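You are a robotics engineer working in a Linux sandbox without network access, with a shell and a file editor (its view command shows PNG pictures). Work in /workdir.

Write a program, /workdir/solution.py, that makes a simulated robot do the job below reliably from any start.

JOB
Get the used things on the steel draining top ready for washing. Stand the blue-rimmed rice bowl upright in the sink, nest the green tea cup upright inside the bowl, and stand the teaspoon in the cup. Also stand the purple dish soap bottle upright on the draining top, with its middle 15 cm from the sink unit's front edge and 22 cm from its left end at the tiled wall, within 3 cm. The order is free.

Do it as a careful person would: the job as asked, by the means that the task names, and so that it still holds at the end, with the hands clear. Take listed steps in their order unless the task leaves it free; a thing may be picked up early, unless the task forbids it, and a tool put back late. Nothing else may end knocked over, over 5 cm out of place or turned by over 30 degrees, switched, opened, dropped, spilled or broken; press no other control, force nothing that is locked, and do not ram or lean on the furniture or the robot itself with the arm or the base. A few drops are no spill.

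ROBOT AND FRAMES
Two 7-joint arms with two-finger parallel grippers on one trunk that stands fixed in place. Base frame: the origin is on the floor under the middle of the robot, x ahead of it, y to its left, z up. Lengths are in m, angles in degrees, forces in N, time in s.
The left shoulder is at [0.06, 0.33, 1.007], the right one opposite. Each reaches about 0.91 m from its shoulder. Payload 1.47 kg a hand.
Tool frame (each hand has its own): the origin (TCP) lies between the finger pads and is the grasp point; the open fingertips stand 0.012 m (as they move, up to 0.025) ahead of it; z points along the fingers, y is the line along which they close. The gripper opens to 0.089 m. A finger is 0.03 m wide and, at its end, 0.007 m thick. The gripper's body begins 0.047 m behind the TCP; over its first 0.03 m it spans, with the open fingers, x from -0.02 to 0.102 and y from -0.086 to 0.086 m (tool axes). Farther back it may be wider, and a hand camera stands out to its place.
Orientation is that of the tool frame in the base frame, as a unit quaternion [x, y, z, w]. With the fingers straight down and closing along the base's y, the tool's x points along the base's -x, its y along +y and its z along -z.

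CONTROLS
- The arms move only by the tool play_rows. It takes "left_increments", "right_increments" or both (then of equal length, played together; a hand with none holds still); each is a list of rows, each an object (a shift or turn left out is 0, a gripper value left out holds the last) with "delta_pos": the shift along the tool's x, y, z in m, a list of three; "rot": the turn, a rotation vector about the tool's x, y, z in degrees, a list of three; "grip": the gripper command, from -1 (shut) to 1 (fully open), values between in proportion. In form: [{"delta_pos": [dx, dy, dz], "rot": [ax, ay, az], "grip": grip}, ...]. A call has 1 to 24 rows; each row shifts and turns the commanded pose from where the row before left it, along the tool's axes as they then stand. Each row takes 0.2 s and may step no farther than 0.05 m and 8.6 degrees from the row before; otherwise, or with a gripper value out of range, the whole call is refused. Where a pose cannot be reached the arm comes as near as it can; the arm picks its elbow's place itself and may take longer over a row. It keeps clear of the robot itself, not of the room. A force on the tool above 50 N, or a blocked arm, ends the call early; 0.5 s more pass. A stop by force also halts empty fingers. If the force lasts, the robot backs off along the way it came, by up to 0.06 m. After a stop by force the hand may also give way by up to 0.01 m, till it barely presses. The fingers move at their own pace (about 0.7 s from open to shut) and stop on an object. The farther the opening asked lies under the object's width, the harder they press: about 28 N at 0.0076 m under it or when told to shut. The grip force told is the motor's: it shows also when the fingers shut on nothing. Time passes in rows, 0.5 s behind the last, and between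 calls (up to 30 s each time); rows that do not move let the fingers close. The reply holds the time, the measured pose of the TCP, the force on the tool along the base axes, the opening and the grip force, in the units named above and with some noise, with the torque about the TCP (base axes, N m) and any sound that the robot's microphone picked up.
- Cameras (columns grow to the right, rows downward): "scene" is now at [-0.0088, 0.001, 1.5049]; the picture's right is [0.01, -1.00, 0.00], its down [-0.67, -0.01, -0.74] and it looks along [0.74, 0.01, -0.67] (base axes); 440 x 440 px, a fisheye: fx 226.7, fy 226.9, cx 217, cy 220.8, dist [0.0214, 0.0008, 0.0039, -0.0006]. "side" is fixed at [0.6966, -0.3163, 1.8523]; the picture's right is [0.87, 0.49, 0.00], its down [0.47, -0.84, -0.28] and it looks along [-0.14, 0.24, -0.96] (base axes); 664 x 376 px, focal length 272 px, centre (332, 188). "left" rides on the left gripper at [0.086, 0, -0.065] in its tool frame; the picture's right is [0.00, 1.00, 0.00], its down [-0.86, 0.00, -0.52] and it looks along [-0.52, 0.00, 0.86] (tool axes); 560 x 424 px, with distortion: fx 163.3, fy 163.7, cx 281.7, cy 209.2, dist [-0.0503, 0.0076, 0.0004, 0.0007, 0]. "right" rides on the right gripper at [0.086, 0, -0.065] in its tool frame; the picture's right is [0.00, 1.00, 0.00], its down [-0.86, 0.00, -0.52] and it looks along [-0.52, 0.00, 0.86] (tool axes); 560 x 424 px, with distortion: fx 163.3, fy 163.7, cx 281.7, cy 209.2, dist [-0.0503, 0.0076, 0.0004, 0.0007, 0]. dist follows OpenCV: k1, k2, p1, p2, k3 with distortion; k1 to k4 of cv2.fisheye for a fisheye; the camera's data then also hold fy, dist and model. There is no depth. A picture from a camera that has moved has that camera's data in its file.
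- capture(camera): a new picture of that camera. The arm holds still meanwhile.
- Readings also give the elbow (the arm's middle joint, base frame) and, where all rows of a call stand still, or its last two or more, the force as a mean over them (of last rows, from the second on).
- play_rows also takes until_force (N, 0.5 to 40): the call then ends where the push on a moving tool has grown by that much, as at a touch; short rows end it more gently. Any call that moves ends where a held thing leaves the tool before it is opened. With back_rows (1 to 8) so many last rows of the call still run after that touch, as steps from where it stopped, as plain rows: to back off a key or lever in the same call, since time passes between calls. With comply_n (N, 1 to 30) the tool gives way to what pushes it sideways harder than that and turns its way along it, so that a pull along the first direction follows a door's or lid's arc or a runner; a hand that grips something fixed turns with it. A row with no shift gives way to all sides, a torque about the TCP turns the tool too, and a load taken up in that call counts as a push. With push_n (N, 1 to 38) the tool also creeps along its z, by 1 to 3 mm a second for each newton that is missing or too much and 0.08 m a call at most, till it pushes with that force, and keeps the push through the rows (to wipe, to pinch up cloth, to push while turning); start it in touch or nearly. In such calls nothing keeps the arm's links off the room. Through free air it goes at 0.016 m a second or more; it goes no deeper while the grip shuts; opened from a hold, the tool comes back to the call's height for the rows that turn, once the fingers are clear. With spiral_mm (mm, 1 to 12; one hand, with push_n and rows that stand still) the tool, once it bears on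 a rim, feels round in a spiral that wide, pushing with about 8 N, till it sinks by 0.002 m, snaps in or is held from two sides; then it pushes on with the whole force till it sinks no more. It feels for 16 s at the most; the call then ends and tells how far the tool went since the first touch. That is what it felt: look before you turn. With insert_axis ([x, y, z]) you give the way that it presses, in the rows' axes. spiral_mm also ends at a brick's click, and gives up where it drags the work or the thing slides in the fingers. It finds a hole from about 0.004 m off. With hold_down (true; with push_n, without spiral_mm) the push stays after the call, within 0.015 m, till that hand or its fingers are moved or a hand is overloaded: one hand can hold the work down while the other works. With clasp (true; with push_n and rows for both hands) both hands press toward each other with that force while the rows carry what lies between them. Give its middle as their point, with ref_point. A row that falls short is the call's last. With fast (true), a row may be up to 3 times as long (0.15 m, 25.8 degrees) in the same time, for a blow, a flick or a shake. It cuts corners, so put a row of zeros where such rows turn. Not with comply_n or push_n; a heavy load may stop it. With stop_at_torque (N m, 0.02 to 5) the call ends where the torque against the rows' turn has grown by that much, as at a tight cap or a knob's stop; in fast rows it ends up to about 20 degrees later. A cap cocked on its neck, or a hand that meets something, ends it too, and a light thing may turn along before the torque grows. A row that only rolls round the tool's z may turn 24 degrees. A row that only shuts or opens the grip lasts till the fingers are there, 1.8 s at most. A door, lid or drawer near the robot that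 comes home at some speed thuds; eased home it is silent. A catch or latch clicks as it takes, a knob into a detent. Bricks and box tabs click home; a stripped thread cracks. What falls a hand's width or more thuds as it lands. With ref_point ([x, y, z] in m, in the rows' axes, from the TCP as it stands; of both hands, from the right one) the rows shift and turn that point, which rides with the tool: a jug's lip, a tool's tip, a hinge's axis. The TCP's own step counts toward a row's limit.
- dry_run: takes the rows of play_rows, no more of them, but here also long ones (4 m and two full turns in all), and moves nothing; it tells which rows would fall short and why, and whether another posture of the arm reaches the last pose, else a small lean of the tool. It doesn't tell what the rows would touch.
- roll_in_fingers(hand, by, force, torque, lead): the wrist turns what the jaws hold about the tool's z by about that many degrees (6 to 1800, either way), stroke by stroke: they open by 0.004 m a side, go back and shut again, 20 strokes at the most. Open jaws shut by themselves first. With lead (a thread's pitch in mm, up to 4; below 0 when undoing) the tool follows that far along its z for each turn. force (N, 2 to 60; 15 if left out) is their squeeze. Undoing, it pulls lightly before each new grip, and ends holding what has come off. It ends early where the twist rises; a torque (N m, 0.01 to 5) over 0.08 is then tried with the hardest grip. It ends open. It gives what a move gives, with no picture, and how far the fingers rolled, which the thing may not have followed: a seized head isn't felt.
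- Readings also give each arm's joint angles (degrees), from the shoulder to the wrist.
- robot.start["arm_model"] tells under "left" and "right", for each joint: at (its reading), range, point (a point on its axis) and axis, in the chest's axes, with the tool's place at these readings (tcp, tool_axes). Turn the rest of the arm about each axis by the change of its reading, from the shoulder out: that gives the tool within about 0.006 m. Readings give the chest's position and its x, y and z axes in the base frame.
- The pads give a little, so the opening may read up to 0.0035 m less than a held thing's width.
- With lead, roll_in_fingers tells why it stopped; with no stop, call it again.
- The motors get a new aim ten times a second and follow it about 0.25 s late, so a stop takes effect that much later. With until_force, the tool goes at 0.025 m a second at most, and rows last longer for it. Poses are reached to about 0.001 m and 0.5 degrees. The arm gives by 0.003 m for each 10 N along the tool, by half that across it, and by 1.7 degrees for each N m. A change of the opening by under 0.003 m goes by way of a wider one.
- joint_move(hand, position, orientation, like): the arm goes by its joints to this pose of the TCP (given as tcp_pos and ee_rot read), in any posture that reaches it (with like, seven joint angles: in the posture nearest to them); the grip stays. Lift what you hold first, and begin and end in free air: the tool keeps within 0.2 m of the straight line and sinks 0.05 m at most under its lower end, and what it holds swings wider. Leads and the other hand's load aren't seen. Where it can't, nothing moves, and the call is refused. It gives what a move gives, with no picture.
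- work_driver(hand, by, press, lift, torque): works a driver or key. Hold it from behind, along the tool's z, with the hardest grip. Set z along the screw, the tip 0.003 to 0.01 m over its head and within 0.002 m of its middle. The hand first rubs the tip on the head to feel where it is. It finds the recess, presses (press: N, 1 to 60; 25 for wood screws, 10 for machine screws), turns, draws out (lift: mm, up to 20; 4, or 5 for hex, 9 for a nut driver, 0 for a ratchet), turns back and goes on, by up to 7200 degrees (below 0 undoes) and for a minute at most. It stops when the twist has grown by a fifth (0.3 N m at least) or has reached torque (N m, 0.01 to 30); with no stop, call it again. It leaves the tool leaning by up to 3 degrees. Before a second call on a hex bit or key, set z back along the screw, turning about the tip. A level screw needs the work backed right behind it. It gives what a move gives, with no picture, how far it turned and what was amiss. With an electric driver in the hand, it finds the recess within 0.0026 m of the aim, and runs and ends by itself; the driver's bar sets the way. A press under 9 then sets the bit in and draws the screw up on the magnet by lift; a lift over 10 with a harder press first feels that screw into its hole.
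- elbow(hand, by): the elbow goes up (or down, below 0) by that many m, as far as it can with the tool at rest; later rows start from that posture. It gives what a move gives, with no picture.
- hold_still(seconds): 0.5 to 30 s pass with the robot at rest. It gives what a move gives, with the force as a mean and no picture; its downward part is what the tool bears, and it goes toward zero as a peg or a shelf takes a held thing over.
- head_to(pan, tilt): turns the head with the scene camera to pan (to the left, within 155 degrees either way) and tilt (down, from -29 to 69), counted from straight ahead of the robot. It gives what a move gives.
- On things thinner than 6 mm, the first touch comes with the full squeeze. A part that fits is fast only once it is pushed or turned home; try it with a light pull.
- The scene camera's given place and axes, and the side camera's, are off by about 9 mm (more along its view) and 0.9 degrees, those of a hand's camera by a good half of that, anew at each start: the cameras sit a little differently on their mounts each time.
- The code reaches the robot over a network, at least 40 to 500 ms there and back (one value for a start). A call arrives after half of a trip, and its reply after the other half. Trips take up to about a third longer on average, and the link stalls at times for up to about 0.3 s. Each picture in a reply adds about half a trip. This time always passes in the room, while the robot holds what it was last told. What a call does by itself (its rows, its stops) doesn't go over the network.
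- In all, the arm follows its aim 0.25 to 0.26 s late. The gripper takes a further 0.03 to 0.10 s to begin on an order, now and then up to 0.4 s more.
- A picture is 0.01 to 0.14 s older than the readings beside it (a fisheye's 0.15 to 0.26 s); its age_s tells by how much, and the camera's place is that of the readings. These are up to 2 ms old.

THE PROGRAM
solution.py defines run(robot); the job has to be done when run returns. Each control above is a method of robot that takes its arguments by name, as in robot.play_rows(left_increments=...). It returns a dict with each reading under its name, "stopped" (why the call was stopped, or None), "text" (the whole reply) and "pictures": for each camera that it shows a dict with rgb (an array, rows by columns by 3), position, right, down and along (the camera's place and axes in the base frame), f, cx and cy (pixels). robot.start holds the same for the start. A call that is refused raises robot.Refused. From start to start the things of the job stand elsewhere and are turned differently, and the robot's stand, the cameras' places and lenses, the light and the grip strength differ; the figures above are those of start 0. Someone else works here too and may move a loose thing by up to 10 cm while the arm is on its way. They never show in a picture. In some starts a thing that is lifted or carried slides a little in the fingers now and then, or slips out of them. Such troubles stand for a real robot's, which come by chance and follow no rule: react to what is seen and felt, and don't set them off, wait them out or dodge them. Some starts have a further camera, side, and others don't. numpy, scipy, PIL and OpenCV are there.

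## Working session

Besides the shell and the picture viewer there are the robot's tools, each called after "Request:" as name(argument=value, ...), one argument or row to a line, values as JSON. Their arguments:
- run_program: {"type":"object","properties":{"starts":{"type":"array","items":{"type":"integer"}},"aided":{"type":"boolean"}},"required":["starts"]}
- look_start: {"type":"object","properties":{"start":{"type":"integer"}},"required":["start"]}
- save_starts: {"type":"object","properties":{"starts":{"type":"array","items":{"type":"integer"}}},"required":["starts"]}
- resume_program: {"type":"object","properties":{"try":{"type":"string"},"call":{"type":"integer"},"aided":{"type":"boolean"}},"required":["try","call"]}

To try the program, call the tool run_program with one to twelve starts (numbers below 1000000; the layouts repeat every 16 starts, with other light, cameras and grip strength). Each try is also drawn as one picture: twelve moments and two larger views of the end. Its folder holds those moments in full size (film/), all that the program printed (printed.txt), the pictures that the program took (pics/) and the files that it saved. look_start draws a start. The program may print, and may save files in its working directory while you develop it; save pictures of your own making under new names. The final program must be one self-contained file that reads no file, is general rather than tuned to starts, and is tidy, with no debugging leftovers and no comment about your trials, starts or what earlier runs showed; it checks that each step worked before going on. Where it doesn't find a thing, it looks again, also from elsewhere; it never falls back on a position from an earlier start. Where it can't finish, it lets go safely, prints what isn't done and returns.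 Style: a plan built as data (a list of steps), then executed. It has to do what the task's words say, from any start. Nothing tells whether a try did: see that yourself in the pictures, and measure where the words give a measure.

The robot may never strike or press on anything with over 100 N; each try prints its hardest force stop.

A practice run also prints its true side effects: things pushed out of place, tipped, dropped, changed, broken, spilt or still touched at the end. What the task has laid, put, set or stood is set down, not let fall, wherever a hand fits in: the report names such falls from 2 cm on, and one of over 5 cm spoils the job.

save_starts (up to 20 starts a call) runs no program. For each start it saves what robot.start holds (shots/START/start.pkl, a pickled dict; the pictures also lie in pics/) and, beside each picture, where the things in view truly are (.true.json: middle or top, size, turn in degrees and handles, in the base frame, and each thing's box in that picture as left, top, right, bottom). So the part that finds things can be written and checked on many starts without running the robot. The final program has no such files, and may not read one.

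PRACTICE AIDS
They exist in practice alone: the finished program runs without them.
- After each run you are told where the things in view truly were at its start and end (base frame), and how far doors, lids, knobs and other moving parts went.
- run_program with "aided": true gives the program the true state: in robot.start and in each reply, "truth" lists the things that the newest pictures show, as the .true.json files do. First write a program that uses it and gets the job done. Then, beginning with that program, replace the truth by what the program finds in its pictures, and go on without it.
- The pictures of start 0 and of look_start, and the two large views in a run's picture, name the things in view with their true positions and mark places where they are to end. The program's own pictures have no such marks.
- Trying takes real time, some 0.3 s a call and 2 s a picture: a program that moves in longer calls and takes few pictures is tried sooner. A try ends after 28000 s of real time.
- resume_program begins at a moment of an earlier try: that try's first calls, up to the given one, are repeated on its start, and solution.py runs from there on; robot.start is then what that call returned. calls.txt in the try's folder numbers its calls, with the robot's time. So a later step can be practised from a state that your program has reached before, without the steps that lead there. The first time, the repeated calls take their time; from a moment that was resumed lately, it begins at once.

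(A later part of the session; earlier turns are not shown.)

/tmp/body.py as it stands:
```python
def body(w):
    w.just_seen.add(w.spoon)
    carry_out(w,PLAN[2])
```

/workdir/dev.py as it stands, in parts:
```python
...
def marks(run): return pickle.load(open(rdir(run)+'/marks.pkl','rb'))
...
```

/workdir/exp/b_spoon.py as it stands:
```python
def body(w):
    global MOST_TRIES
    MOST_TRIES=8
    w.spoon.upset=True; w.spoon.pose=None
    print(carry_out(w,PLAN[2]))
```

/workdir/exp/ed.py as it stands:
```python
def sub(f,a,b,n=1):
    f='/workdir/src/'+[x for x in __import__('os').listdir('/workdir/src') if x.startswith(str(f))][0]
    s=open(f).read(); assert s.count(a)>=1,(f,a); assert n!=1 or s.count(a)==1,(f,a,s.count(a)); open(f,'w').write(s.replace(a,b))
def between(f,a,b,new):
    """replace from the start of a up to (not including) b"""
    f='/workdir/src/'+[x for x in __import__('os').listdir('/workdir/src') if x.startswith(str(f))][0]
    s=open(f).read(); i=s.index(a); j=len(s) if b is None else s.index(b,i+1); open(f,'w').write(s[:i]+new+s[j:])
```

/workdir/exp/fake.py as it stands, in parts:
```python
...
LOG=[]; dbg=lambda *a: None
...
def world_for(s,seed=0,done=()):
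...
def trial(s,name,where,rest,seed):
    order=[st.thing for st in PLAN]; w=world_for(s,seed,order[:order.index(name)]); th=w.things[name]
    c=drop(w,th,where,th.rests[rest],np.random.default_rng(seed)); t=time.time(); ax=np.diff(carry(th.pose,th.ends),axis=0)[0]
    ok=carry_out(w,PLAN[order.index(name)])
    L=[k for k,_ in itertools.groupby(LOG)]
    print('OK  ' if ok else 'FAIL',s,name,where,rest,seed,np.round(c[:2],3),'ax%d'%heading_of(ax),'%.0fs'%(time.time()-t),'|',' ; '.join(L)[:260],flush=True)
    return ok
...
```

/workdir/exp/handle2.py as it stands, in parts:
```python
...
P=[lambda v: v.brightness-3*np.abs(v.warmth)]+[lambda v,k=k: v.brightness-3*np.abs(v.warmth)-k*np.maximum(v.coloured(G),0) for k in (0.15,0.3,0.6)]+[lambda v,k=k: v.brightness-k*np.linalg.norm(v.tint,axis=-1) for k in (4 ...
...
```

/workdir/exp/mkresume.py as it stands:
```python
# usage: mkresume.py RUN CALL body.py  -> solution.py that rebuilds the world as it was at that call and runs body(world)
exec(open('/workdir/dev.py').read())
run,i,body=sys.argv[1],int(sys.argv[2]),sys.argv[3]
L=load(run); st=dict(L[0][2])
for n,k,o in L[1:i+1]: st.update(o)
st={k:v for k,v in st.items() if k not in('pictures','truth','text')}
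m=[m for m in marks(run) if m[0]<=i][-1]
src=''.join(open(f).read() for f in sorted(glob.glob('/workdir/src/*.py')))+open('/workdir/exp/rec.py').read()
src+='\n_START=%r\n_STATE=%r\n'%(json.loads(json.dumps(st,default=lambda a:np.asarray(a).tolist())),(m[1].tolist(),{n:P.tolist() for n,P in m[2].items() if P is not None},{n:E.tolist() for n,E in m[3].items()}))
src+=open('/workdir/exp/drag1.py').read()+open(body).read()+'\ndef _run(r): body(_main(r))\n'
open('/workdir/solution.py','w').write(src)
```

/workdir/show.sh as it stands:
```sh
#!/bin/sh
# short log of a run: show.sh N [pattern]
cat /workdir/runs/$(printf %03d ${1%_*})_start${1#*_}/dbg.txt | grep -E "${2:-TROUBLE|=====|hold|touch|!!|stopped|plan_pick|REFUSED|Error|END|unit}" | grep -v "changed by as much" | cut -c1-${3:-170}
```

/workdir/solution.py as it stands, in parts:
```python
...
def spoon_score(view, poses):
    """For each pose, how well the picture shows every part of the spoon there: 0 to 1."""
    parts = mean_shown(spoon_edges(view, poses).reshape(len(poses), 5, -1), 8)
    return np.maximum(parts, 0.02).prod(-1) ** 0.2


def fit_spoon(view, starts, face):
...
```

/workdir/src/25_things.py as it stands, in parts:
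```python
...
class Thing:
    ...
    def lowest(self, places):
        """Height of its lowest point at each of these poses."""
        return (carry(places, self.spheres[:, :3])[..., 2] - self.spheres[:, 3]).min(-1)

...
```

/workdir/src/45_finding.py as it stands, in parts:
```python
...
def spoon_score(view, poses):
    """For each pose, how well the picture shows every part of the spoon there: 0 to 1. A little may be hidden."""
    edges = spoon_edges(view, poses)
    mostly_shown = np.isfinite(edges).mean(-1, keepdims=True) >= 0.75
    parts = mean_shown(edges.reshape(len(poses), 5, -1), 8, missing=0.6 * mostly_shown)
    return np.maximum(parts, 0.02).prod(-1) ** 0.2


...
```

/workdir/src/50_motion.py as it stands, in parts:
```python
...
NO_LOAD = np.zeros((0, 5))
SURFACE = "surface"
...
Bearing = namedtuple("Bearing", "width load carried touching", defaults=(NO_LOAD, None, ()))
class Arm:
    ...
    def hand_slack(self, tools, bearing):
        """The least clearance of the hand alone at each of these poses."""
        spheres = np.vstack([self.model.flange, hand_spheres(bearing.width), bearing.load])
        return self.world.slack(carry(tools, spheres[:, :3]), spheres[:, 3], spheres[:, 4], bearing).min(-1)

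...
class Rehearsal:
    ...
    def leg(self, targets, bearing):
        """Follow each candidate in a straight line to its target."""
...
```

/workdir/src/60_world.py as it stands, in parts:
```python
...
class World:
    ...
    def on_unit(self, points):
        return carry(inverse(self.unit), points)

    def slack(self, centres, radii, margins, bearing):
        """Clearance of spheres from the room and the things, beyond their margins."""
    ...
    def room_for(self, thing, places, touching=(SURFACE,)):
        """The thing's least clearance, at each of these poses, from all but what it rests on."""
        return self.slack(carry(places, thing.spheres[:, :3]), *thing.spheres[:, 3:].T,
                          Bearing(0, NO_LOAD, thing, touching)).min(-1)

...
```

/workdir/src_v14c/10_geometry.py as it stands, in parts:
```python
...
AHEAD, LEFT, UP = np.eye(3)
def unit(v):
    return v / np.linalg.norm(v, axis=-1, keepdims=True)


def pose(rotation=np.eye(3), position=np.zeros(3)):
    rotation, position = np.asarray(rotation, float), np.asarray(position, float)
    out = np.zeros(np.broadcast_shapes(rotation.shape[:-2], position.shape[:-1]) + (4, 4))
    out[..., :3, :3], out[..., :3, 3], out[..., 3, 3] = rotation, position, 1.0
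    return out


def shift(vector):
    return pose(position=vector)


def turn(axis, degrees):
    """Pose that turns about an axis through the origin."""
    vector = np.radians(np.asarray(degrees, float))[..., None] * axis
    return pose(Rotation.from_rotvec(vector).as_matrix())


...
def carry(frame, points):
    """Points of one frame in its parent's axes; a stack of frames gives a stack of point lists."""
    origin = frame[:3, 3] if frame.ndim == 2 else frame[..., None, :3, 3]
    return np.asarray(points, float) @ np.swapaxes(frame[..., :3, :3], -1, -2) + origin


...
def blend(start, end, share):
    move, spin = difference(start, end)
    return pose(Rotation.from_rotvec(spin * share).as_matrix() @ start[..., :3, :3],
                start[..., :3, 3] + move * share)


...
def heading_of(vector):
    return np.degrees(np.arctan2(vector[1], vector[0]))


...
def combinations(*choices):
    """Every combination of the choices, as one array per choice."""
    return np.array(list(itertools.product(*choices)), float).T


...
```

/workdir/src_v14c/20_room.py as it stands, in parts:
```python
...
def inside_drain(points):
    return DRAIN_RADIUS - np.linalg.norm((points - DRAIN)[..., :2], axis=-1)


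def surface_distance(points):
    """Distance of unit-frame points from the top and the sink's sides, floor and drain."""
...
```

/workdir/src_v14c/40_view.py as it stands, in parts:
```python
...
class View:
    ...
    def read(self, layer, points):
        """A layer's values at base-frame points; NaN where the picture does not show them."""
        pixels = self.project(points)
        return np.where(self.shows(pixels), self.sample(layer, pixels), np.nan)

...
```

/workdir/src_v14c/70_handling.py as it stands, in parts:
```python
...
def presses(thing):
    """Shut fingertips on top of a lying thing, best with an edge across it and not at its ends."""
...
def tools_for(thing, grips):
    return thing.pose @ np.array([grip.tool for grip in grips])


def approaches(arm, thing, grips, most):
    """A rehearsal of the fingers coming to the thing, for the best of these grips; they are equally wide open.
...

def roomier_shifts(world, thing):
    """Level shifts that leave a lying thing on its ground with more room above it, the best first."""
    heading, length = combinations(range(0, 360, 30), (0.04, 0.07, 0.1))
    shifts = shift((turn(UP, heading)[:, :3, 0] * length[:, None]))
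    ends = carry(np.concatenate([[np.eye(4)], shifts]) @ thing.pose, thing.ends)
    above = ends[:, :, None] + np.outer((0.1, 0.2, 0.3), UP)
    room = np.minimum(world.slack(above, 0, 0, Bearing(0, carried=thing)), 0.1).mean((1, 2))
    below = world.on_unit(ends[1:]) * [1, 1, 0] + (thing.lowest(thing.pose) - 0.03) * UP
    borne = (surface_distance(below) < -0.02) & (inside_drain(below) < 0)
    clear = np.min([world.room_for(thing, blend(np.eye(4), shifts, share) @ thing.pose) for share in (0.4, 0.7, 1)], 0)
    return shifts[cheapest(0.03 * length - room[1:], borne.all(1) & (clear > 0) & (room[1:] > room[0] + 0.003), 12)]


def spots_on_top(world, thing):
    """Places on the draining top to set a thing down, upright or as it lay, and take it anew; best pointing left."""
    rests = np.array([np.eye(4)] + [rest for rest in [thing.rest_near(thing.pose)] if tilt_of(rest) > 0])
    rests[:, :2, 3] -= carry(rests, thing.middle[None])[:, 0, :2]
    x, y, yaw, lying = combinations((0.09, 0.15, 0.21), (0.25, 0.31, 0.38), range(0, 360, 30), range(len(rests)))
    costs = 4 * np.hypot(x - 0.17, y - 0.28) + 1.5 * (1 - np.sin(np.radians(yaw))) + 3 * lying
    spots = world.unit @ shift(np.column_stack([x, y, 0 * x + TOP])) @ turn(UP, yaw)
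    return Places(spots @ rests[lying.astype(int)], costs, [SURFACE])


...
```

View /workdir/pics/t.png

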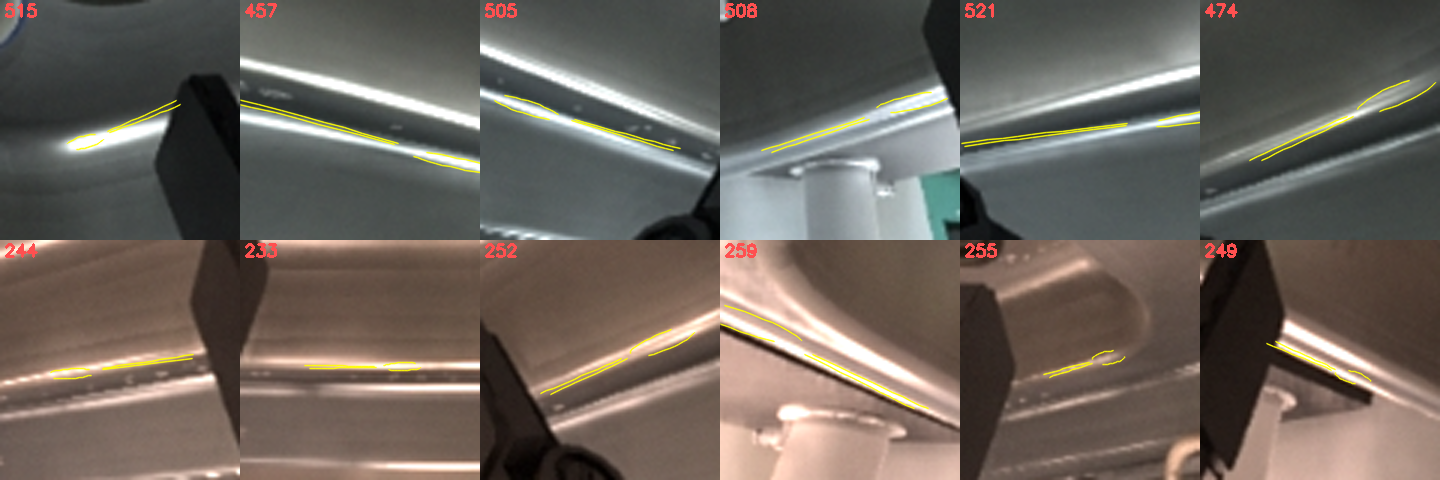

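```bash
cd /workdir && python - <<'E'
import sys; sys.path.insert(0,'exp')
from ed import *
sub(45,'''    """For each pose, how well the picture shows every part of the spoon there: 0 to 1. A little may be hidden."""
''','''    """For each pose, how well the picture shows every part of the spoon there: 0 to 1.

    One side of the scoop may be hidden, as it is under the bowl's rim.
    """
''')
sub(45,'''missing=0.6 * mostly_shown)''','''missing=mostly_shown * [0, 0, 0.6, 0.6, 0])''')
E
awk 'length>120' src/*.py; (ulimit -v 3000000; timeout 200 python exp/mkresume.py 34_205 248 exp/b_spoon.py); python -m py_compile solution.py; sed -n '246,250p' runs/034_start205/calls.txt; cat exp/drag1.py | head -20
```

```text
246 512.6 s play_rows
247 513.7 s play_rows
248 515.2 s play_rows
249 516.8 s play_rows
250 518.4 s joint_move

def _restore(world, unit_pose, poses, errors):
    world.unit, world.surveyed = np.array(unit_pose), True
    for n,P in poses.items(): world.things[n].pose=np.array(P); world.things[n].doubt=0.004
    for n,E in errors.items(): world.arms[n].camera_error=np.array(E); world.arms[n].empty_views=[0]*3
def _main(robot):
    robot.start=dict(_START,**robot.start); robot.start['pictures']={}
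    World.view_from0=World.view_from
    w=World.__new__(World)
    w.robot,w.readings=robot,dict(robot.start); w.random=np.random.default_rng(0)
    w.things={t.name:t for t in (rice_bowl(), tea_cup(), soap_bottle(), teaspoon())}
    w.bowl,w.cup,w.bottle,w.spoon=w.things.values(); w.arms={n:Arm(w,n) for n in ('left','right')}; w.just_seen=set()
    _restore(w,*_STATE)
    return w
```

```bash
cd /workdir && sed -i 's/w.just_seen=set()$/w.just_seen=set(); w.examined={}/' exp/drag1.py && sed -i 's/MOST_TRIES=8/MOST_TRIES=7/' exp/b_spoon.py && (ulimit -v 3000000; timeout 200 python exp/mkresume.py 34_205 248 exp/b_spoon.py); python -m py_compile solution.py; grep -n 'examined' exp/offline.py exp/drag1.py; grep -n 'World' exp/offline.py
```

```text
exp/drag1.py:12:    w.bowl,w.cup,w.bottle,w.spoon=w.things.values(); w.arms={n:Arm(w,n) for n in ('left','right')}; w.just_seen=set(); w.examined={}
10:    w=World(R(s)); T=truth(s); w.unit=shift([T['sink bowl']['top'][0]-.245,0,0]); w.surveyed=True
```

Request:
resume_program(
  try="034_start205",
  call=248,
  aided=true,
)

```text
start 205: the program ran to its end; ended at 736 s after 87 calls; force stops 0; side effects: bench spoon was dropped, not set down; bench cup was dropped, not set down; used bowl was dropped, not set down; used rice bowl was let fall 18 cm into its place; picture: runs/035_start205/film.png
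truly, at the start (base frame, m): used rice bowl middle [0.414, 0.29, 0.831], turned 96.0 degrees; sink bowl top [0.54, -0.146, 0.64], turned -90.0 degrees; tea cup middle [0.566, 0.177, 0.839], turned 86.0 degrees; teaspoon middle [0.396, 0.427, 0.802], turned 139.0 degrees; dish soap bottle middle [0.745, -0.454, 0.894], turned -113.0 degrees; draining top top [0.5, 0.32, 0.8], turned -90.0 degrees; heater outlet lever middle [0.602, -0.124, 0.94], turned to 0.0 degrees (shut 0.0, open 70.0); heater ignition button middle [0.688, 0.05, 1.093], slid to -0.0 (shut 0.0, open 0.005); heater outlet hose middle [0.661, -0.021, 0.988], turned to 0.0 degrees (shut 0.0, open 40.0); heater temperature dial middle [0.703, 0.05, 1.093], turned to 100.0 degrees (shut 0.0, open 200.0); microfibre cloth middle [0.673, 0.334, 1.404], its own corners [[0.601, 0.297, 1.324], [0.741, 0.356, 1.332], [0.74, 0.372, 1.337], [0.594, 0.318, 1.341]], 9% lying open; microfibre cloth middle [0.672, 0.334, 1.408], its own corners [[0.616, 0.276, 1.33], [0.739, 0.352, 1.329], [0.73, 0.377, 1.332], [0.594, 0.338, 1.34]], 15% lying open
truly, at the end (base frame, m): used rice bowl middle [0.468, -0.102, 0.671], turned 57.0 degrees; sink bowl top [0.54, -0.146, 0.64], turned -90.0 degrees; tea cup middle [0.468, -0.103, 0.687], turned 122.0 degrees; teaspoon middle [0.431, -0.23, 0.643], turned 95.0 degrees; dish soap bottle middle [0.745, -0.454, 0.894], turned -113.0 degrees; draining top top [0.5, 0.32, 0.8], turned -90.0 degrees; drain basket middle [0.588, -0.148, 0.588], turned -70.0 degrees; cold tap spout middle [0.721, -0.234, 0.922], turned to 0.0 degrees (shut 0.0, open 100.0); heater outlet hose middle [0.661, -0.021, 0.988], turned to 0.0 degrees (shut 0.0, open 40.0); sink unit right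 door middle [0.313, -0.324, 0.39], turned to 0.0 degrees (shut 0.0, open 86.0); cold tap handle middle [0.795, -0.185, 1.042], turned to 0.0 degrees (shut 0.0, open 150.0); net sponge middle [0.465, -0.472, 1.163], turned -85.0 degrees; heater water valve middle [0.795, -0.131, 1.049], turned to 180.0 degrees (shut 0.0, open 180.0)
truly, parts that move: heater outlet lever turns from 0 (shut) to 70 (open) degrees: 0 at the start, 0 to 0 on the way, 0 at the end; heater ignition button slides from 0 (shut) to 5 (open) mm: -0 at the start, -0 to -0 on the way, -0 at the end; heater outlet hose turns from 0 (shut) to 40 (open) degrees: 0 at the start, 0 to 0 on the way, 0 at the end; heater temperature dial turns from 0 (shut) to 200 (open) degrees: 100 at the start, 100 to 100 on the way, 100 at the end; heater capacity slider slides from 0 (shut) to 32 (open) mm: 32 at the start, 32 to 32 on the way, 32 at the end; cold tap spout turns from 0 (shut) to 100 (open) degrees: 0 at the start, 0 to 0 on the way, 0 at the end; cold tap handle turns from 0 (shut) to 150 (open) degrees: 0 at the start, 0 to 0 on the way, 0 at the end; heater water valve turns from 0 (shut) to 180 (open) degrees: 180 at the start, 180 to 180 on the way, 180 at the end
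stand the spoon in the cup: no clear way to take the spoon
stand the spoon in the cup: no clear way to take the spoon
stand the spoon in the cup: no clear way to take the spoon
stand the spoon in the cup: no clear way to take the spoon
stand the spoon in the cup: no clear way to take the spoon
stand the spoon in the cup: no clear way to take the spoon
False
```

```bash
cd /workdir && cp final_v14.py solution.py; ./show.sh 35_205 'TROUBLE|=====|hold|plan_pick|draw_out|study spoon True|Error' 150 | head -40
```

```text
[ 20  570.6] study spoon True 5.1s
[ 20  570.6] plan_pick left spoon 0.0s None
[ 20  570.6] plan_pick left spoon 0.0s None
[ 20  570.6] draw_out ok False
[ 22  581.1] plan_pick right spoon 0.0s None
[ 22  581.1] plan_pick right spoon 0.0s None
[ 22  581.1] draw_out ok False
[ 29  597.2] study spoon True 0.5s
[ 29  597.2] plan_pick left spoon 0.0s None
[ 29  597.2] plan_pick left spoon 0.0s None
[ 29  597.2] draw_out ok False
[ 31  604.1] plan_pick right spoon 0.0s None
[ 31  604.1] plan_pick right spoon 0.0s None
[ 31  604.1] draw_out ok False
[ 39  621.0] study spoon True 0.5s
[ 39  621.0] plan_pick left spoon 0.0s None
[ 39  621.0] plan_pick left spoon 0.0s None
[ 39  621.0] draw_out ok False
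[ 41  627.5] plan_pick right spoon 0.0s None
[ 41  627.5] plan_pick right spoon 0.0s None
[ 41  627.5] draw_out ok False
[ 48  642.9] study spoon True 0.5s
[ 48  642.9] plan_pick left spoon 0.0s None
[ 48  642.9] plan_pick left spoon 0.0s None
[ 48  642.9] draw_out ok False
[ 49  647.2] plan_pick right spoon 0.0s None
[ 49  647.2] plan_pick right spoon 0.0s None
[ 49  647.2] draw_out ok False
[ 56  662.3] study spoon True 0.5s
[ 56  662.3] plan_pick left spoon 0.0s None
[ 56  662.3] plan_pick left spoon 0.0s None
[ 56  662.3] draw_out ok False
[ 57  666.7] plan_pick right spoon 0.0s None
[ 57  666.7] plan_pick right spoon 0.0s None
[ 57  666.7] draw_out ok False
[ 61  673.2] study spoon True 0.5s
[ 61  673.2] plan_pick left spoon 0.0s None
[ 61  673.2] plan_pick left spoon 0.0s None
[ 61  673.2] draw_out ok False
[ 64  681.4] plan_pick right spoon 0.0s None
```

```bash
cd /workdir && cat > /tmp/t6.py <<'E'
exec(open('/workdir/exp/fake.py').read().split("if __name__")[0])
import builtins; P=builtins.print
w=world_for(13,done=('bowl','cup')); P(w.unit[:3,3],w.on_unit(w.bowl.pose[:3,3]))
for n in ('bowl','cup'): w.things[n].pose=shift(np.array([0.468,-0.102,0])-w.things[n].pose[:3,3]*[1,1,0])@w.things[n].pose
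w.spoon.pose=shift([0.431,-0.14,0.64])@turn(UP,95); w.spoon.upset=True
w.truth={n:t.pose for n,t in w.things.items()}
th=w.spoon; S=roomier_shifts(w,th); P('shifts',S[:,:2,3].round(3).tolist())
for arm in w.arms.values():
    grips=presses(th); tools=tools_for(th,grips)
    b=Bearing(0,touching=[SURFACE,'spoon']); sl=arm.hand_slack(tools,b); P(arm.name,'hand fits',[(int((sl.reshape(5,-1)[k]>0).sum()),round(sl.reshape(5,-1)[k].max(),4)) for k in range(5)])
    for _ in range(3):
        pr=approaches(arm,th,grips,60); P('  approaches',len(pr.index),[len(copy.copy(pr).leg(m@tools,Bearing(0,NO_LOAD,th,[SURFACE])).index) for m in S])
E
(ulimit -v 3000000; timeout 200 python /tmp/t6.py); sed -n '60,100p' exp/fake.py
```

```text
    while where=='drain':
        tilt=rng.uniform(45,145); off=rng.uniform(0.01,0.035); h=rng.uniform(0,360)
        R=turn(UP,h)@turn(AHEAD,tilt); ax=unit(R[:3,2]*[1,1,0])*np.sign(90-tilt)
        c=DRAIN*[1,1,0]+off*ax+rng.uniform(0.644,0.654)*UP
        P=w.unit@shift(c)@R@shift(-th.middle)
        if w.bowl.distance(carry(P,th.spheres[:,:3])).min()>0.003: th.pose=w.truth[th.name]=P; LOG.append('tilt %d'%tilt); return c
    for _ in range(5000):
        x,y=rng.uniform((0.02,-0.45),(0.45,0.48)) if where!='left' else rng.uniform((0.08,0.03),(0.36,0.11))
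        if where=='right': y=rng.uniform(-0.42,-0.2)
        lv=SINK_FLOOR if where!='top' else TOP
        P=turn(UP,rng.uniform(0,360))@rest; P=w.unit@shift([*([x,y]-carry(P,th.middle)[:2]),lv])@P
        pts=w.on_unit(carry(P,th.spheres[:,:3])); c=w.on_unit(carry(P,th.middle))
        if where=='top':
            if (surface_distance(c*[1,1,0]+(TOP-0.03)*UP)>-0.02): continue
        elif (inside_sink(pts)<th.spheres[:,3]).any() or np.linalg.norm((c-DRAIN)[:2])<DRAIN_RADIUS: continue
        r=w.room_for(th,P[None])[0]
        if r>-0.003 and (where!='near' or r<0.008): th.pose=w.truth[th.name]=P; return c
MOST_TRIES=4
def trial(s,name,where,rest,seed):
    order=[st.thing for st in PLAN]; w=world_for(s,seed,order[:order.index(name)]); th=w.things[name]
    c=drop(w,th,where,th.rests[rest],np.random.default_rng(seed)); t=time.time(); ax=np.diff(carry(th.pose,th.ends),axis=0)[0]
    ok=carry_out(w,PLAN[order.index(name)])
    L=[k for k,_ in itertools.groupby(LOG)]
    print('OK  ' if ok else 'FAIL',s,name,where,rest,seed,np.round(c[:2],3),'ax%d'%heading_of(ax),'%.0fs'%(time.time()-t),'|',' ; '.join(L)[:260],flush=True)
    return ok
if __name__=='__main__':
    name,where,rest=sys.argv[1],sys.argv[2],int(sys.argv[3])
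    for seed in range(int(sys.argv[4]),int(sys.argv[5])): trial(seed%16,name,where,rest,seed)Traceback (most recent call last):
  File "/tmp/t6.py", line 1, in <module>
    exec(open('/workdir/exp/fake.py').read().split("if __name__")[0])
    ~~~~^^^^^^^^^^^^^^^^^^^^^^^^^^^^^^^^^^^^^^^^^^^^^^^^^^^^^^^^^^^^^
  File "<string>", line 2
    exec(open('/workdir/exp/offline.py').read().split("
                                                      ^
SyntaxError: unterminated string literal (detected at line 2)
```

```bash
cd /workdir && sed -i "1s/.*/__name__='x'; exec(open('\/workdir\/exp\/fake.py').read())/" /tmp/t6.py && (ulimit -v 3000000; timeout 200 python /tmp/t6.py)
```

```text
[0.295 0.    0.   ] [ 0.17 -0.1   0.64]
shifts [[-0.0, -0.1]]
left hand fits [(32, np.float64(0.0221)), (20, np.float64(0.0092)), (0, np.float64(-0.0093)), (0, np.float64(-0.0113)), (0, np.float64(-0.0128))]
  approaches 63 [17]
  approaches 61 [13]
  approaches 70 [14]
right hand fits [(32, np.float64(0.0221)), (20, np.float64(0.0092)), (0, np.float64(-0.0093)), (0, np.float64(-0.0113)), (0, np.float64(-0.0128))]
  approaches 154 [68]
  approaches 141 [67]
  approaches 156 [77]
```

```bash
cd /workdir && cat > /tmp/t7.py <<'E'
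__name__='x'; exec(open('/workdir/exp/fake.py').read())
import builtins; P=builtins.print
if sys.argv[1]=='new':
    src=open('/workdir/src/70_handling.py').read(); i=src.index('def roomier_shifts'); j=src.index('def spots_on_top')
    exec(src[i:j].replace('(0.1, 0.2, 0.3)','(0.05, 0.1, 0.2, 0.3)'))
MOST_TRIES=5
w=world_for(13,done=('bowl','cup'))
for n in ('bowl','cup'): w.things[n].pose=shift(np.array([0.468,-0.102,0])-w.things[n].pose[:3,3]*[1,1,0])@w.things[n].pose
rng=np.random.default_rng(1); c=[]
for k in range(12):
    w.spoon.pose=shift([0.431,-0.14,0.64]+rng.normal(0,0.002,3)*[1,1,0])@turn(UP,95+rng.normal(0,2)); c.append(len(roomier_shifts(w,w.spoon)))
P(sys.argv[1],'shifts',c,flush=True)
print=lambda *a,**k: P(sys.argv[1],*[str(x)[:70] for x in a[:9]],flush=True) if k else LOG.append(str(a[0]).split(': ')[-1])
for seed in range(6):
    for name,rest in (('spoon',0),('cup',1),('bottle',1)): trial(seed%16,name,'near',rest,100+seed)
E
(ulimit -v 1900000; export OMP_NUM_THREADS=1 OPENBLAS_NUM_THREADS=1; timeout 420 python /tmp/t7.py old >/tmp/old.txt 2>&1 & timeout 420 python /tmp/t7.py new > /tmp/new.txt 2>&1; wait); paste <(cut -c1-64 /tmp/old.txt) <(cut -c1-64 /tmp/new.txt) | column -t -s$'\t'
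```

```text
bash: column: command not found
```

```bash
paste <(cut -c1-62 /tmp/old.txt) <(cut -c1-62 /tmp/new.txt)
```

```text
old shifts [0, 1, 1, 1, 1, 1, 2, 0, 1, 1, 1, 1]	new shifts [0, 1, 1, 1, 1, 1, 2, 0, 1, 1, 1, 1]
old OK   0 spoon near 0 100 [ 0.188 -0.15 ] ax-3 18s	new FAIL 0 spoon near 0 100 [ 0.188 -0.15 ] ax-3 11s
old OK   0 cup near 1 100 [ 0.208 -0.191] ax131 75s	new OK   0 cup near 1 100 [ 0.208 -0.191] ax131 76s
old OK   0 bottle near 1 100 [ 0.228 -0.037] ax119 56s	new OK   0 bottle near 1 100 [ 0.228 -0.037] ax119 53s
old FAIL 1 spoon near 0 101 [ 0.175 -0.039] ax129 7s	new OK   1 spoon near 0 101 [ 0.175 -0.039] ax129 19s
old OK   1 cup near 1 101 [ 0.148 -0.021] ax176 88s	new OK   1 cup near 1 101 [ 0.148 -0.021] ax176 85s
old OK   1 bottle near 1 101 [ 0.232 -0.237] ax-56 8s	new OK   1 bottle near 1 101 [ 0.232 -0.237] ax-56 8s
old OK   2 spoon near 0 102 [ 0.166 -0.035] ax56 13s	new OK   2 spoon near 0 102 [ 0.166 -0.035] ax56 14s
old OK   2 cup near 1 102 [ 0.227 -0.007] ax-161 85s	new OK   2 cup near 1 102 [ 0.227 -0.007] ax-161 82s
```

```bash
cd /workdir && cat > /tmp/t8.py <<'E'
__name__='x'; exec(open('/workdir/exp/fake.py').read())
import builtins; P=builtins.print
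w=world_for(13,done=('bowl','cup'))
M=marks('35_205'); 
for m in [m for m in M if m[0] in (29,39,48,56,61,70,71,72,73,74,75)]:
    w.unit=m[1]
    for n,t in w.things.items(): t.pose=m[2][n]
    thing=w.spoon; world=w
    heading, length = combinations(range(0, 360, 30), (0.04, 0.07, 0.1))
    shifts = shift((turn(UP, heading)[:, :3, 0] * length[:, None]))
    ends = carry(np.concatenate([[np.eye(4)], shifts]) @ thing.pose, thing.ends)
    above = ends[:, :, None] + np.outer((0.1, 0.2, 0.3), UP)
    room = np.minimum(world.slack(above, 0, 0, Bearing(0, carried=thing)), 0.1).mean((1, 2))
    below = world.on_unit(ends[1:]) * [1, 1, 0] + (thing.lowest(thing.pose) - 0.03) * UP
    borne = (surface_distance(below) < -0.02) & (inside_drain(below) < 0)
    clear = np.min([world.room_for(thing, blend(np.eye(4), shifts, share) @ thing.pose) for share in (0.4, 0.7, 1)], 0)
    P(m[0],thing.pose[:3,3].round(3),int(heading_of(thing.pose[:3,0])),'room0 %.3f'%room[0],'start %.3f'%world.room_for(thing,thing.pose),[(int(heading[k]),float(length[k]),int(borne[k].all()),int(1000*clear[k]),round(float(1000*(room[k+1]-room[0])),1)) for k in range(36) if heading[k] in (270,300) ])
E
(ulimit -v 3000000; timeout 100 python /tmp/t8.py)
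```

```text
29 [ 0.432 -0.143  0.64 ] 93 room0 0.080 start -0.007 [(270, 0.04, 1, -7, 2.6), (270, 0.07, 1, -5, 4.9), (270, 0.1, 1, 0, 7.9), (300, 0.04, 1, -7, 4.2), (300, 0.07, 1, -7, 6.2), (300, 0.1, 1, -7, 9.3)]
29 [ 0.432 -0.143  0.64 ] 93 room0 0.080 start -0.007 [(270, 0.04, 1, -7, 2.7), (270, 0.07, 1, -5, 5.0), (270, 0.1, 1, 0, 8.0), (300, 0.04, 1, -7, 4.2), (300, 0.07, 1, -7, 6.2), (300, 0.1, 1, -7, 9.4)]
39 [ 0.432 -0.143  0.64 ] 93 room0 0.080 start -0.007 [(270, 0.04, 1, -7, 2.7), (270, 0.07, 1, -5, 5.0), (270, 0.1, 1, 0, 8.0), (300, 0.04, 1, -7, 4.2), (300, 0.07, 1, -7, 6.2), (300, 0.1, 1, -7, 9.4)]
39 [ 0.432 -0.142  0.64 ] 93 room0 0.080 start -0.007 [(270, 0.04, 1, -7, 2.4), (270, 0.07, 1, -6, 4.7), (270, 0.1, 1, -1, 7.7), (300, 0.04, 1, -7, 4.2), (300, 0.07, 1, -7, 6.1), (300, 0.1, 1, -7, 9.2)]
48 [ 0.432 -0.142  0.64 ] 93 room0 0.080 start -0.007 [(270, 0.04, 1, -7, 2.4), (270, 0.07, 1, -6, 4.7), (270, 0.1, 1, -1, 7.7), (300, 0.04, 1, -7, 4.2), (300, 0.07, 1, -7, 6.1), (300, 0.1, 1, -7, 9.2)]
48 [ 0.431 -0.142  0.64 ] 93 room0 0.080 start -0.007 [(270, 0.04, 1, -7, 2.5), (270, 0.07, 1, -5, 4.8), (270, 0.1, 1, 0, 7.8), (300, 0.04, 1, -7, 4.2), (300, 0.07, 1, -7, 6.2), (300, 0.1, 1, -7, 9.3)]
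56 [ 0.431 -0.142  0.64 ] 93 room0 0.080 start -0.007 [(270, 0.04, 1, -7, 2.5), (270, 0.07, 1, -5, 4.8), (270, 0.1, 1, 0, 7.8), (300, 0.04, 1, -7, 4.2), (300, 0.07, 1, -7, 6.2), (300, 0.1, 1, -7, 9.3)]
56 [ 0.432 -0.142  0.64 ] 93 room0 0.080 start -0.007 [(270, 0.04, 1, -7, 2.6), (270, 0.07, 1, -5, 4.9), (270, 0.1, 1, 0, 7.9), (300, 0.04, 1, -7, 4.2), (300, 0.07, 1, -7, 6.2), (300, 0.1, 1, -7, 9.3)]
61 [ 0.432 -0.142  0.64 ] 93 room0 0.080 start -0.007 [(270, 0.04, 1, -7, 2.6), (270, 0.07, 1, -5, 4.9), (270, 0.1, 1, 0, 7.9), (300, 0.04, 1, -7, 4.2), (300, 0.07, 1, -7, 6.2), (300, 0.1, 1, -7, 9.3)]
61 [ 0.432 -0.143  0.64 ] 93 room0 0.080 start -0.007 [(270, 0.04, 1, -7, 2.6), (270, 0.07, 1, -5, 4.9), (270, 0.1, 1, 0, 7.9), (300, 0.04, 1, -7, 4.2), (300, 0.07, 1, -7, 6.2), (300, 0.1, 1, -7, 9.4)]
71 [ 0.432 -0.143  0.64 ] 93 room0 0.080 start -0.007 [(270, 0.04, 1, -7, 2.6), (270, 0.07, 1, -5, 4.9), (270, 0.1, 1, 0, 7.9), (300, 0.04, 1, -7, 4.2), (300, 0.07, 1, -7, 6.2), (300, 0.1, 1, -7, 9.4)]
71 [ 0.431 -0.142  0.64 ] 94 room0 0.080 start -0.007 [(270, 0.04, 1, -7, 2.7), (270, 0.07, 1, -4, 4.9), (270, 0.1, 1, 0, 7.9), (300, 0.04, 1, -7, 4.2), (300, 0.07, 1, -7, 6.3), (300, 0.1, 1, -7, 9.3)]
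```

```bash
cd /workdir && md5sum solution.py final_v14.py && ls && wc -l src/*.py && diff -r src src_v14c | head -300
```

```text
48b654c5eb13aa6990a20c40dbd3b9cd  solution.py
48b654c5eb13aa6990a20c40dbd3b9cd  final_v14.py
__pycache__
cal6.pkl
cand_v14.py
caps.txt
carve.py
carve2.py
dev.py
exp
final.sh
final_v13.py
final_v14.py
hullview.py
kin.py
mk.sh
pics
runs
shots
show.sh
solution.py
src
src_v10
src_v11
src_v12
src_v13
src_v14a
src_v14b
src_v14c
src_v8
src_v9
start0
tools.py
   151 src/10_geometry.py
    62 src/20_room.py
   116 src/25_things.py
   127 src/30_arm.py
    94 src/40_view.py
   339 src/45_finding.py
   289 src/50_motion.py
   290 src/60_world.py
   346 src/70_handling.py
   233 src/80_plan.py
  2047 total
diff -r src/25_things.py src_v14c/25_things.py
30d29
<         self.radius = np.linalg.norm(self.spheres[:, :3] - self.middle, axis=1).max()
diff -r src/45_finding.py src_v14c/45_finding.py
139,142c139,141
< def mean_shown(values, least, missing=0.0):
<     """The mean of what is not hidden; fewer than the least number of values are made up to it with the missing one."""
<     shown = np.isfinite(values).sum(-1)
<     return (np.nansum(values, -1) + missing * np.maximum(least - shown, 0)) / np.maximum(shown, least)
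---
> def mean_shown(values, least):
>     """The mean of what is not hidden; with fewer than the least number of values, the missing count as 0."""
>     return np.nansum(values, -1) / np.maximum(np.isfinite(values).sum(-1), least)
146,152c145,146
<     """For each pose, how well the picture shows every part of the spoon there: 0 to 1.
< 
<     One side of the scoop may be hidden, as it is under the bowl's rim.
<     """
<     edges = spoon_edges(view, poses)
<     mostly_shown = np.isfinite(edges).mean(-1, keepdims=True) >= 0.75
<     parts = mean_shown(edges.reshape(len(poses), 5, -1), 8, missing=mostly_shown * [0, 0, 0.6, 0.6, 0])
---
>     """For each pose, how well the picture shows every part of the spoon there: 0 to 1."""
>     parts = mean_shown(spoon_edges(view, poses).reshape(len(poses), 5, -1), 8)
322,328d315
< 
< 
< def where_colour_meets(views, thing, cells, free):
<     """The cell of a grid in space round which most views agree on the thing's colour; None if no two do."""
<     votes = np.sum([view.read(view.coloured(thing.colour), cells) > 2 * LEAST_TINT for view in views], axis=0)
<     density = ndimage.gaussian_filter(np.maximum(votes - 1.0, 0) * free, 2.5)
<     return cells[np.unravel_index(np.argmax(density), density.shape)] if density.max() > LEAST_DENSITY / 2 else None
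diff -r src/50_motion.py src_v14c/50_motion.py
140,144d139
<     def open_wide(self):
<         """Take the empty fingers out of the middle of the camera's picture, if there is room for that."""
<         if self.width < OPEN and self.hand_slack(self.tool[None], Bearing(OPEN))[0] > 0.01:
<             self.set_width(OPEN)
< 
diff -r src/60_world.py src_v14c/60_world.py
9d8
< MOST_HOVER = 0.008                      # by how much a pose that is fitted freely may come out too high
23d21
<         self.examined = {}      # the middle of a thing that may lie in any way
52,53d49
<         gaps.update({thing.name: np.linalg.norm(centres - middle, axis=-1) - thing.radius
<                      for thing, middle in self.examined.items() if thing is not bearing.carried})
230d225
<         arm.open_wide()
247,248c242
<                 distance = WIDE_LOOK if thing.colour and thing.upset else CLOSE_LOOK
<                 views.append(self.look_at(arm, thing.centre, distance, views, thing))
---
>                 views.append(self.look_at(arm, thing.centre, CLOSE_LOOK, views, thing))
251c245
<                 middle = thing.centre if seen else self.track_down(arm, thing, views)
---
>                 middle = thing.centre if seen else self.densest_patch(views[-1], thing)
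260,270c254,257
<     def track_down(self, arm, thing, views):
<         """Where the last view shows the thing's colour, look once more from above; tells where that is, or None."""
<         bare = self.without_others(views[-1], thing)
<         found = [patch for level in self.levels() for patch in patches(bare, thing, *level)]
<         if not found:
<             return None
<         x, y, z = max(found, key=lambda patch: patch[1])[0]
<         views.append(self.look_at(arm, np.array([x, y, max(z, TOP)]), WIDE_LOOK, views, thing))
<         cells = np.moveaxis(np.mgrid[0:0.48:0.01, RIGHT_END:LEFT_END:0.01, SINK_FLOOR:TOP + 0.15:0.01], 0, -1)
<         return where_colour_meets([self.without_others(view, thing) for view in views], thing,
<                                   carry(self.unit, cells), surface_distance(cells) > 0)
---
>     def densest_patch(self, view, thing):
>         """Where the view shows most of the thing's colour, or None."""
>         found = [patch for level in self.levels() for patch in patches(self.without_others(view, thing), thing, *level)]
>         return max(found, key=lambda patch: patch[1], default=(None, 0))[0]
274,279c261,263
<         sides, self.examined = [], {thing: middle}
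<         try:
<             for _ in range(3):
<                 sides.append(self.look_at(arm, middle, CLOSE_LOOK, sides, thing))
<         finally:
<             self.examined = {}
---
>         sides = []
>         for _ in range(3):
>             sides.append(self.look_at(arm, middle, CLOSE_LOOK, sides, thing))
286,287d269
<         hovering = self.room_for(thing, askew, touching=()) + FINGER_MARGIN
<         askew = shift(-np.clip(hovering, 0, MOST_HOVER) * UP) @ askew
```

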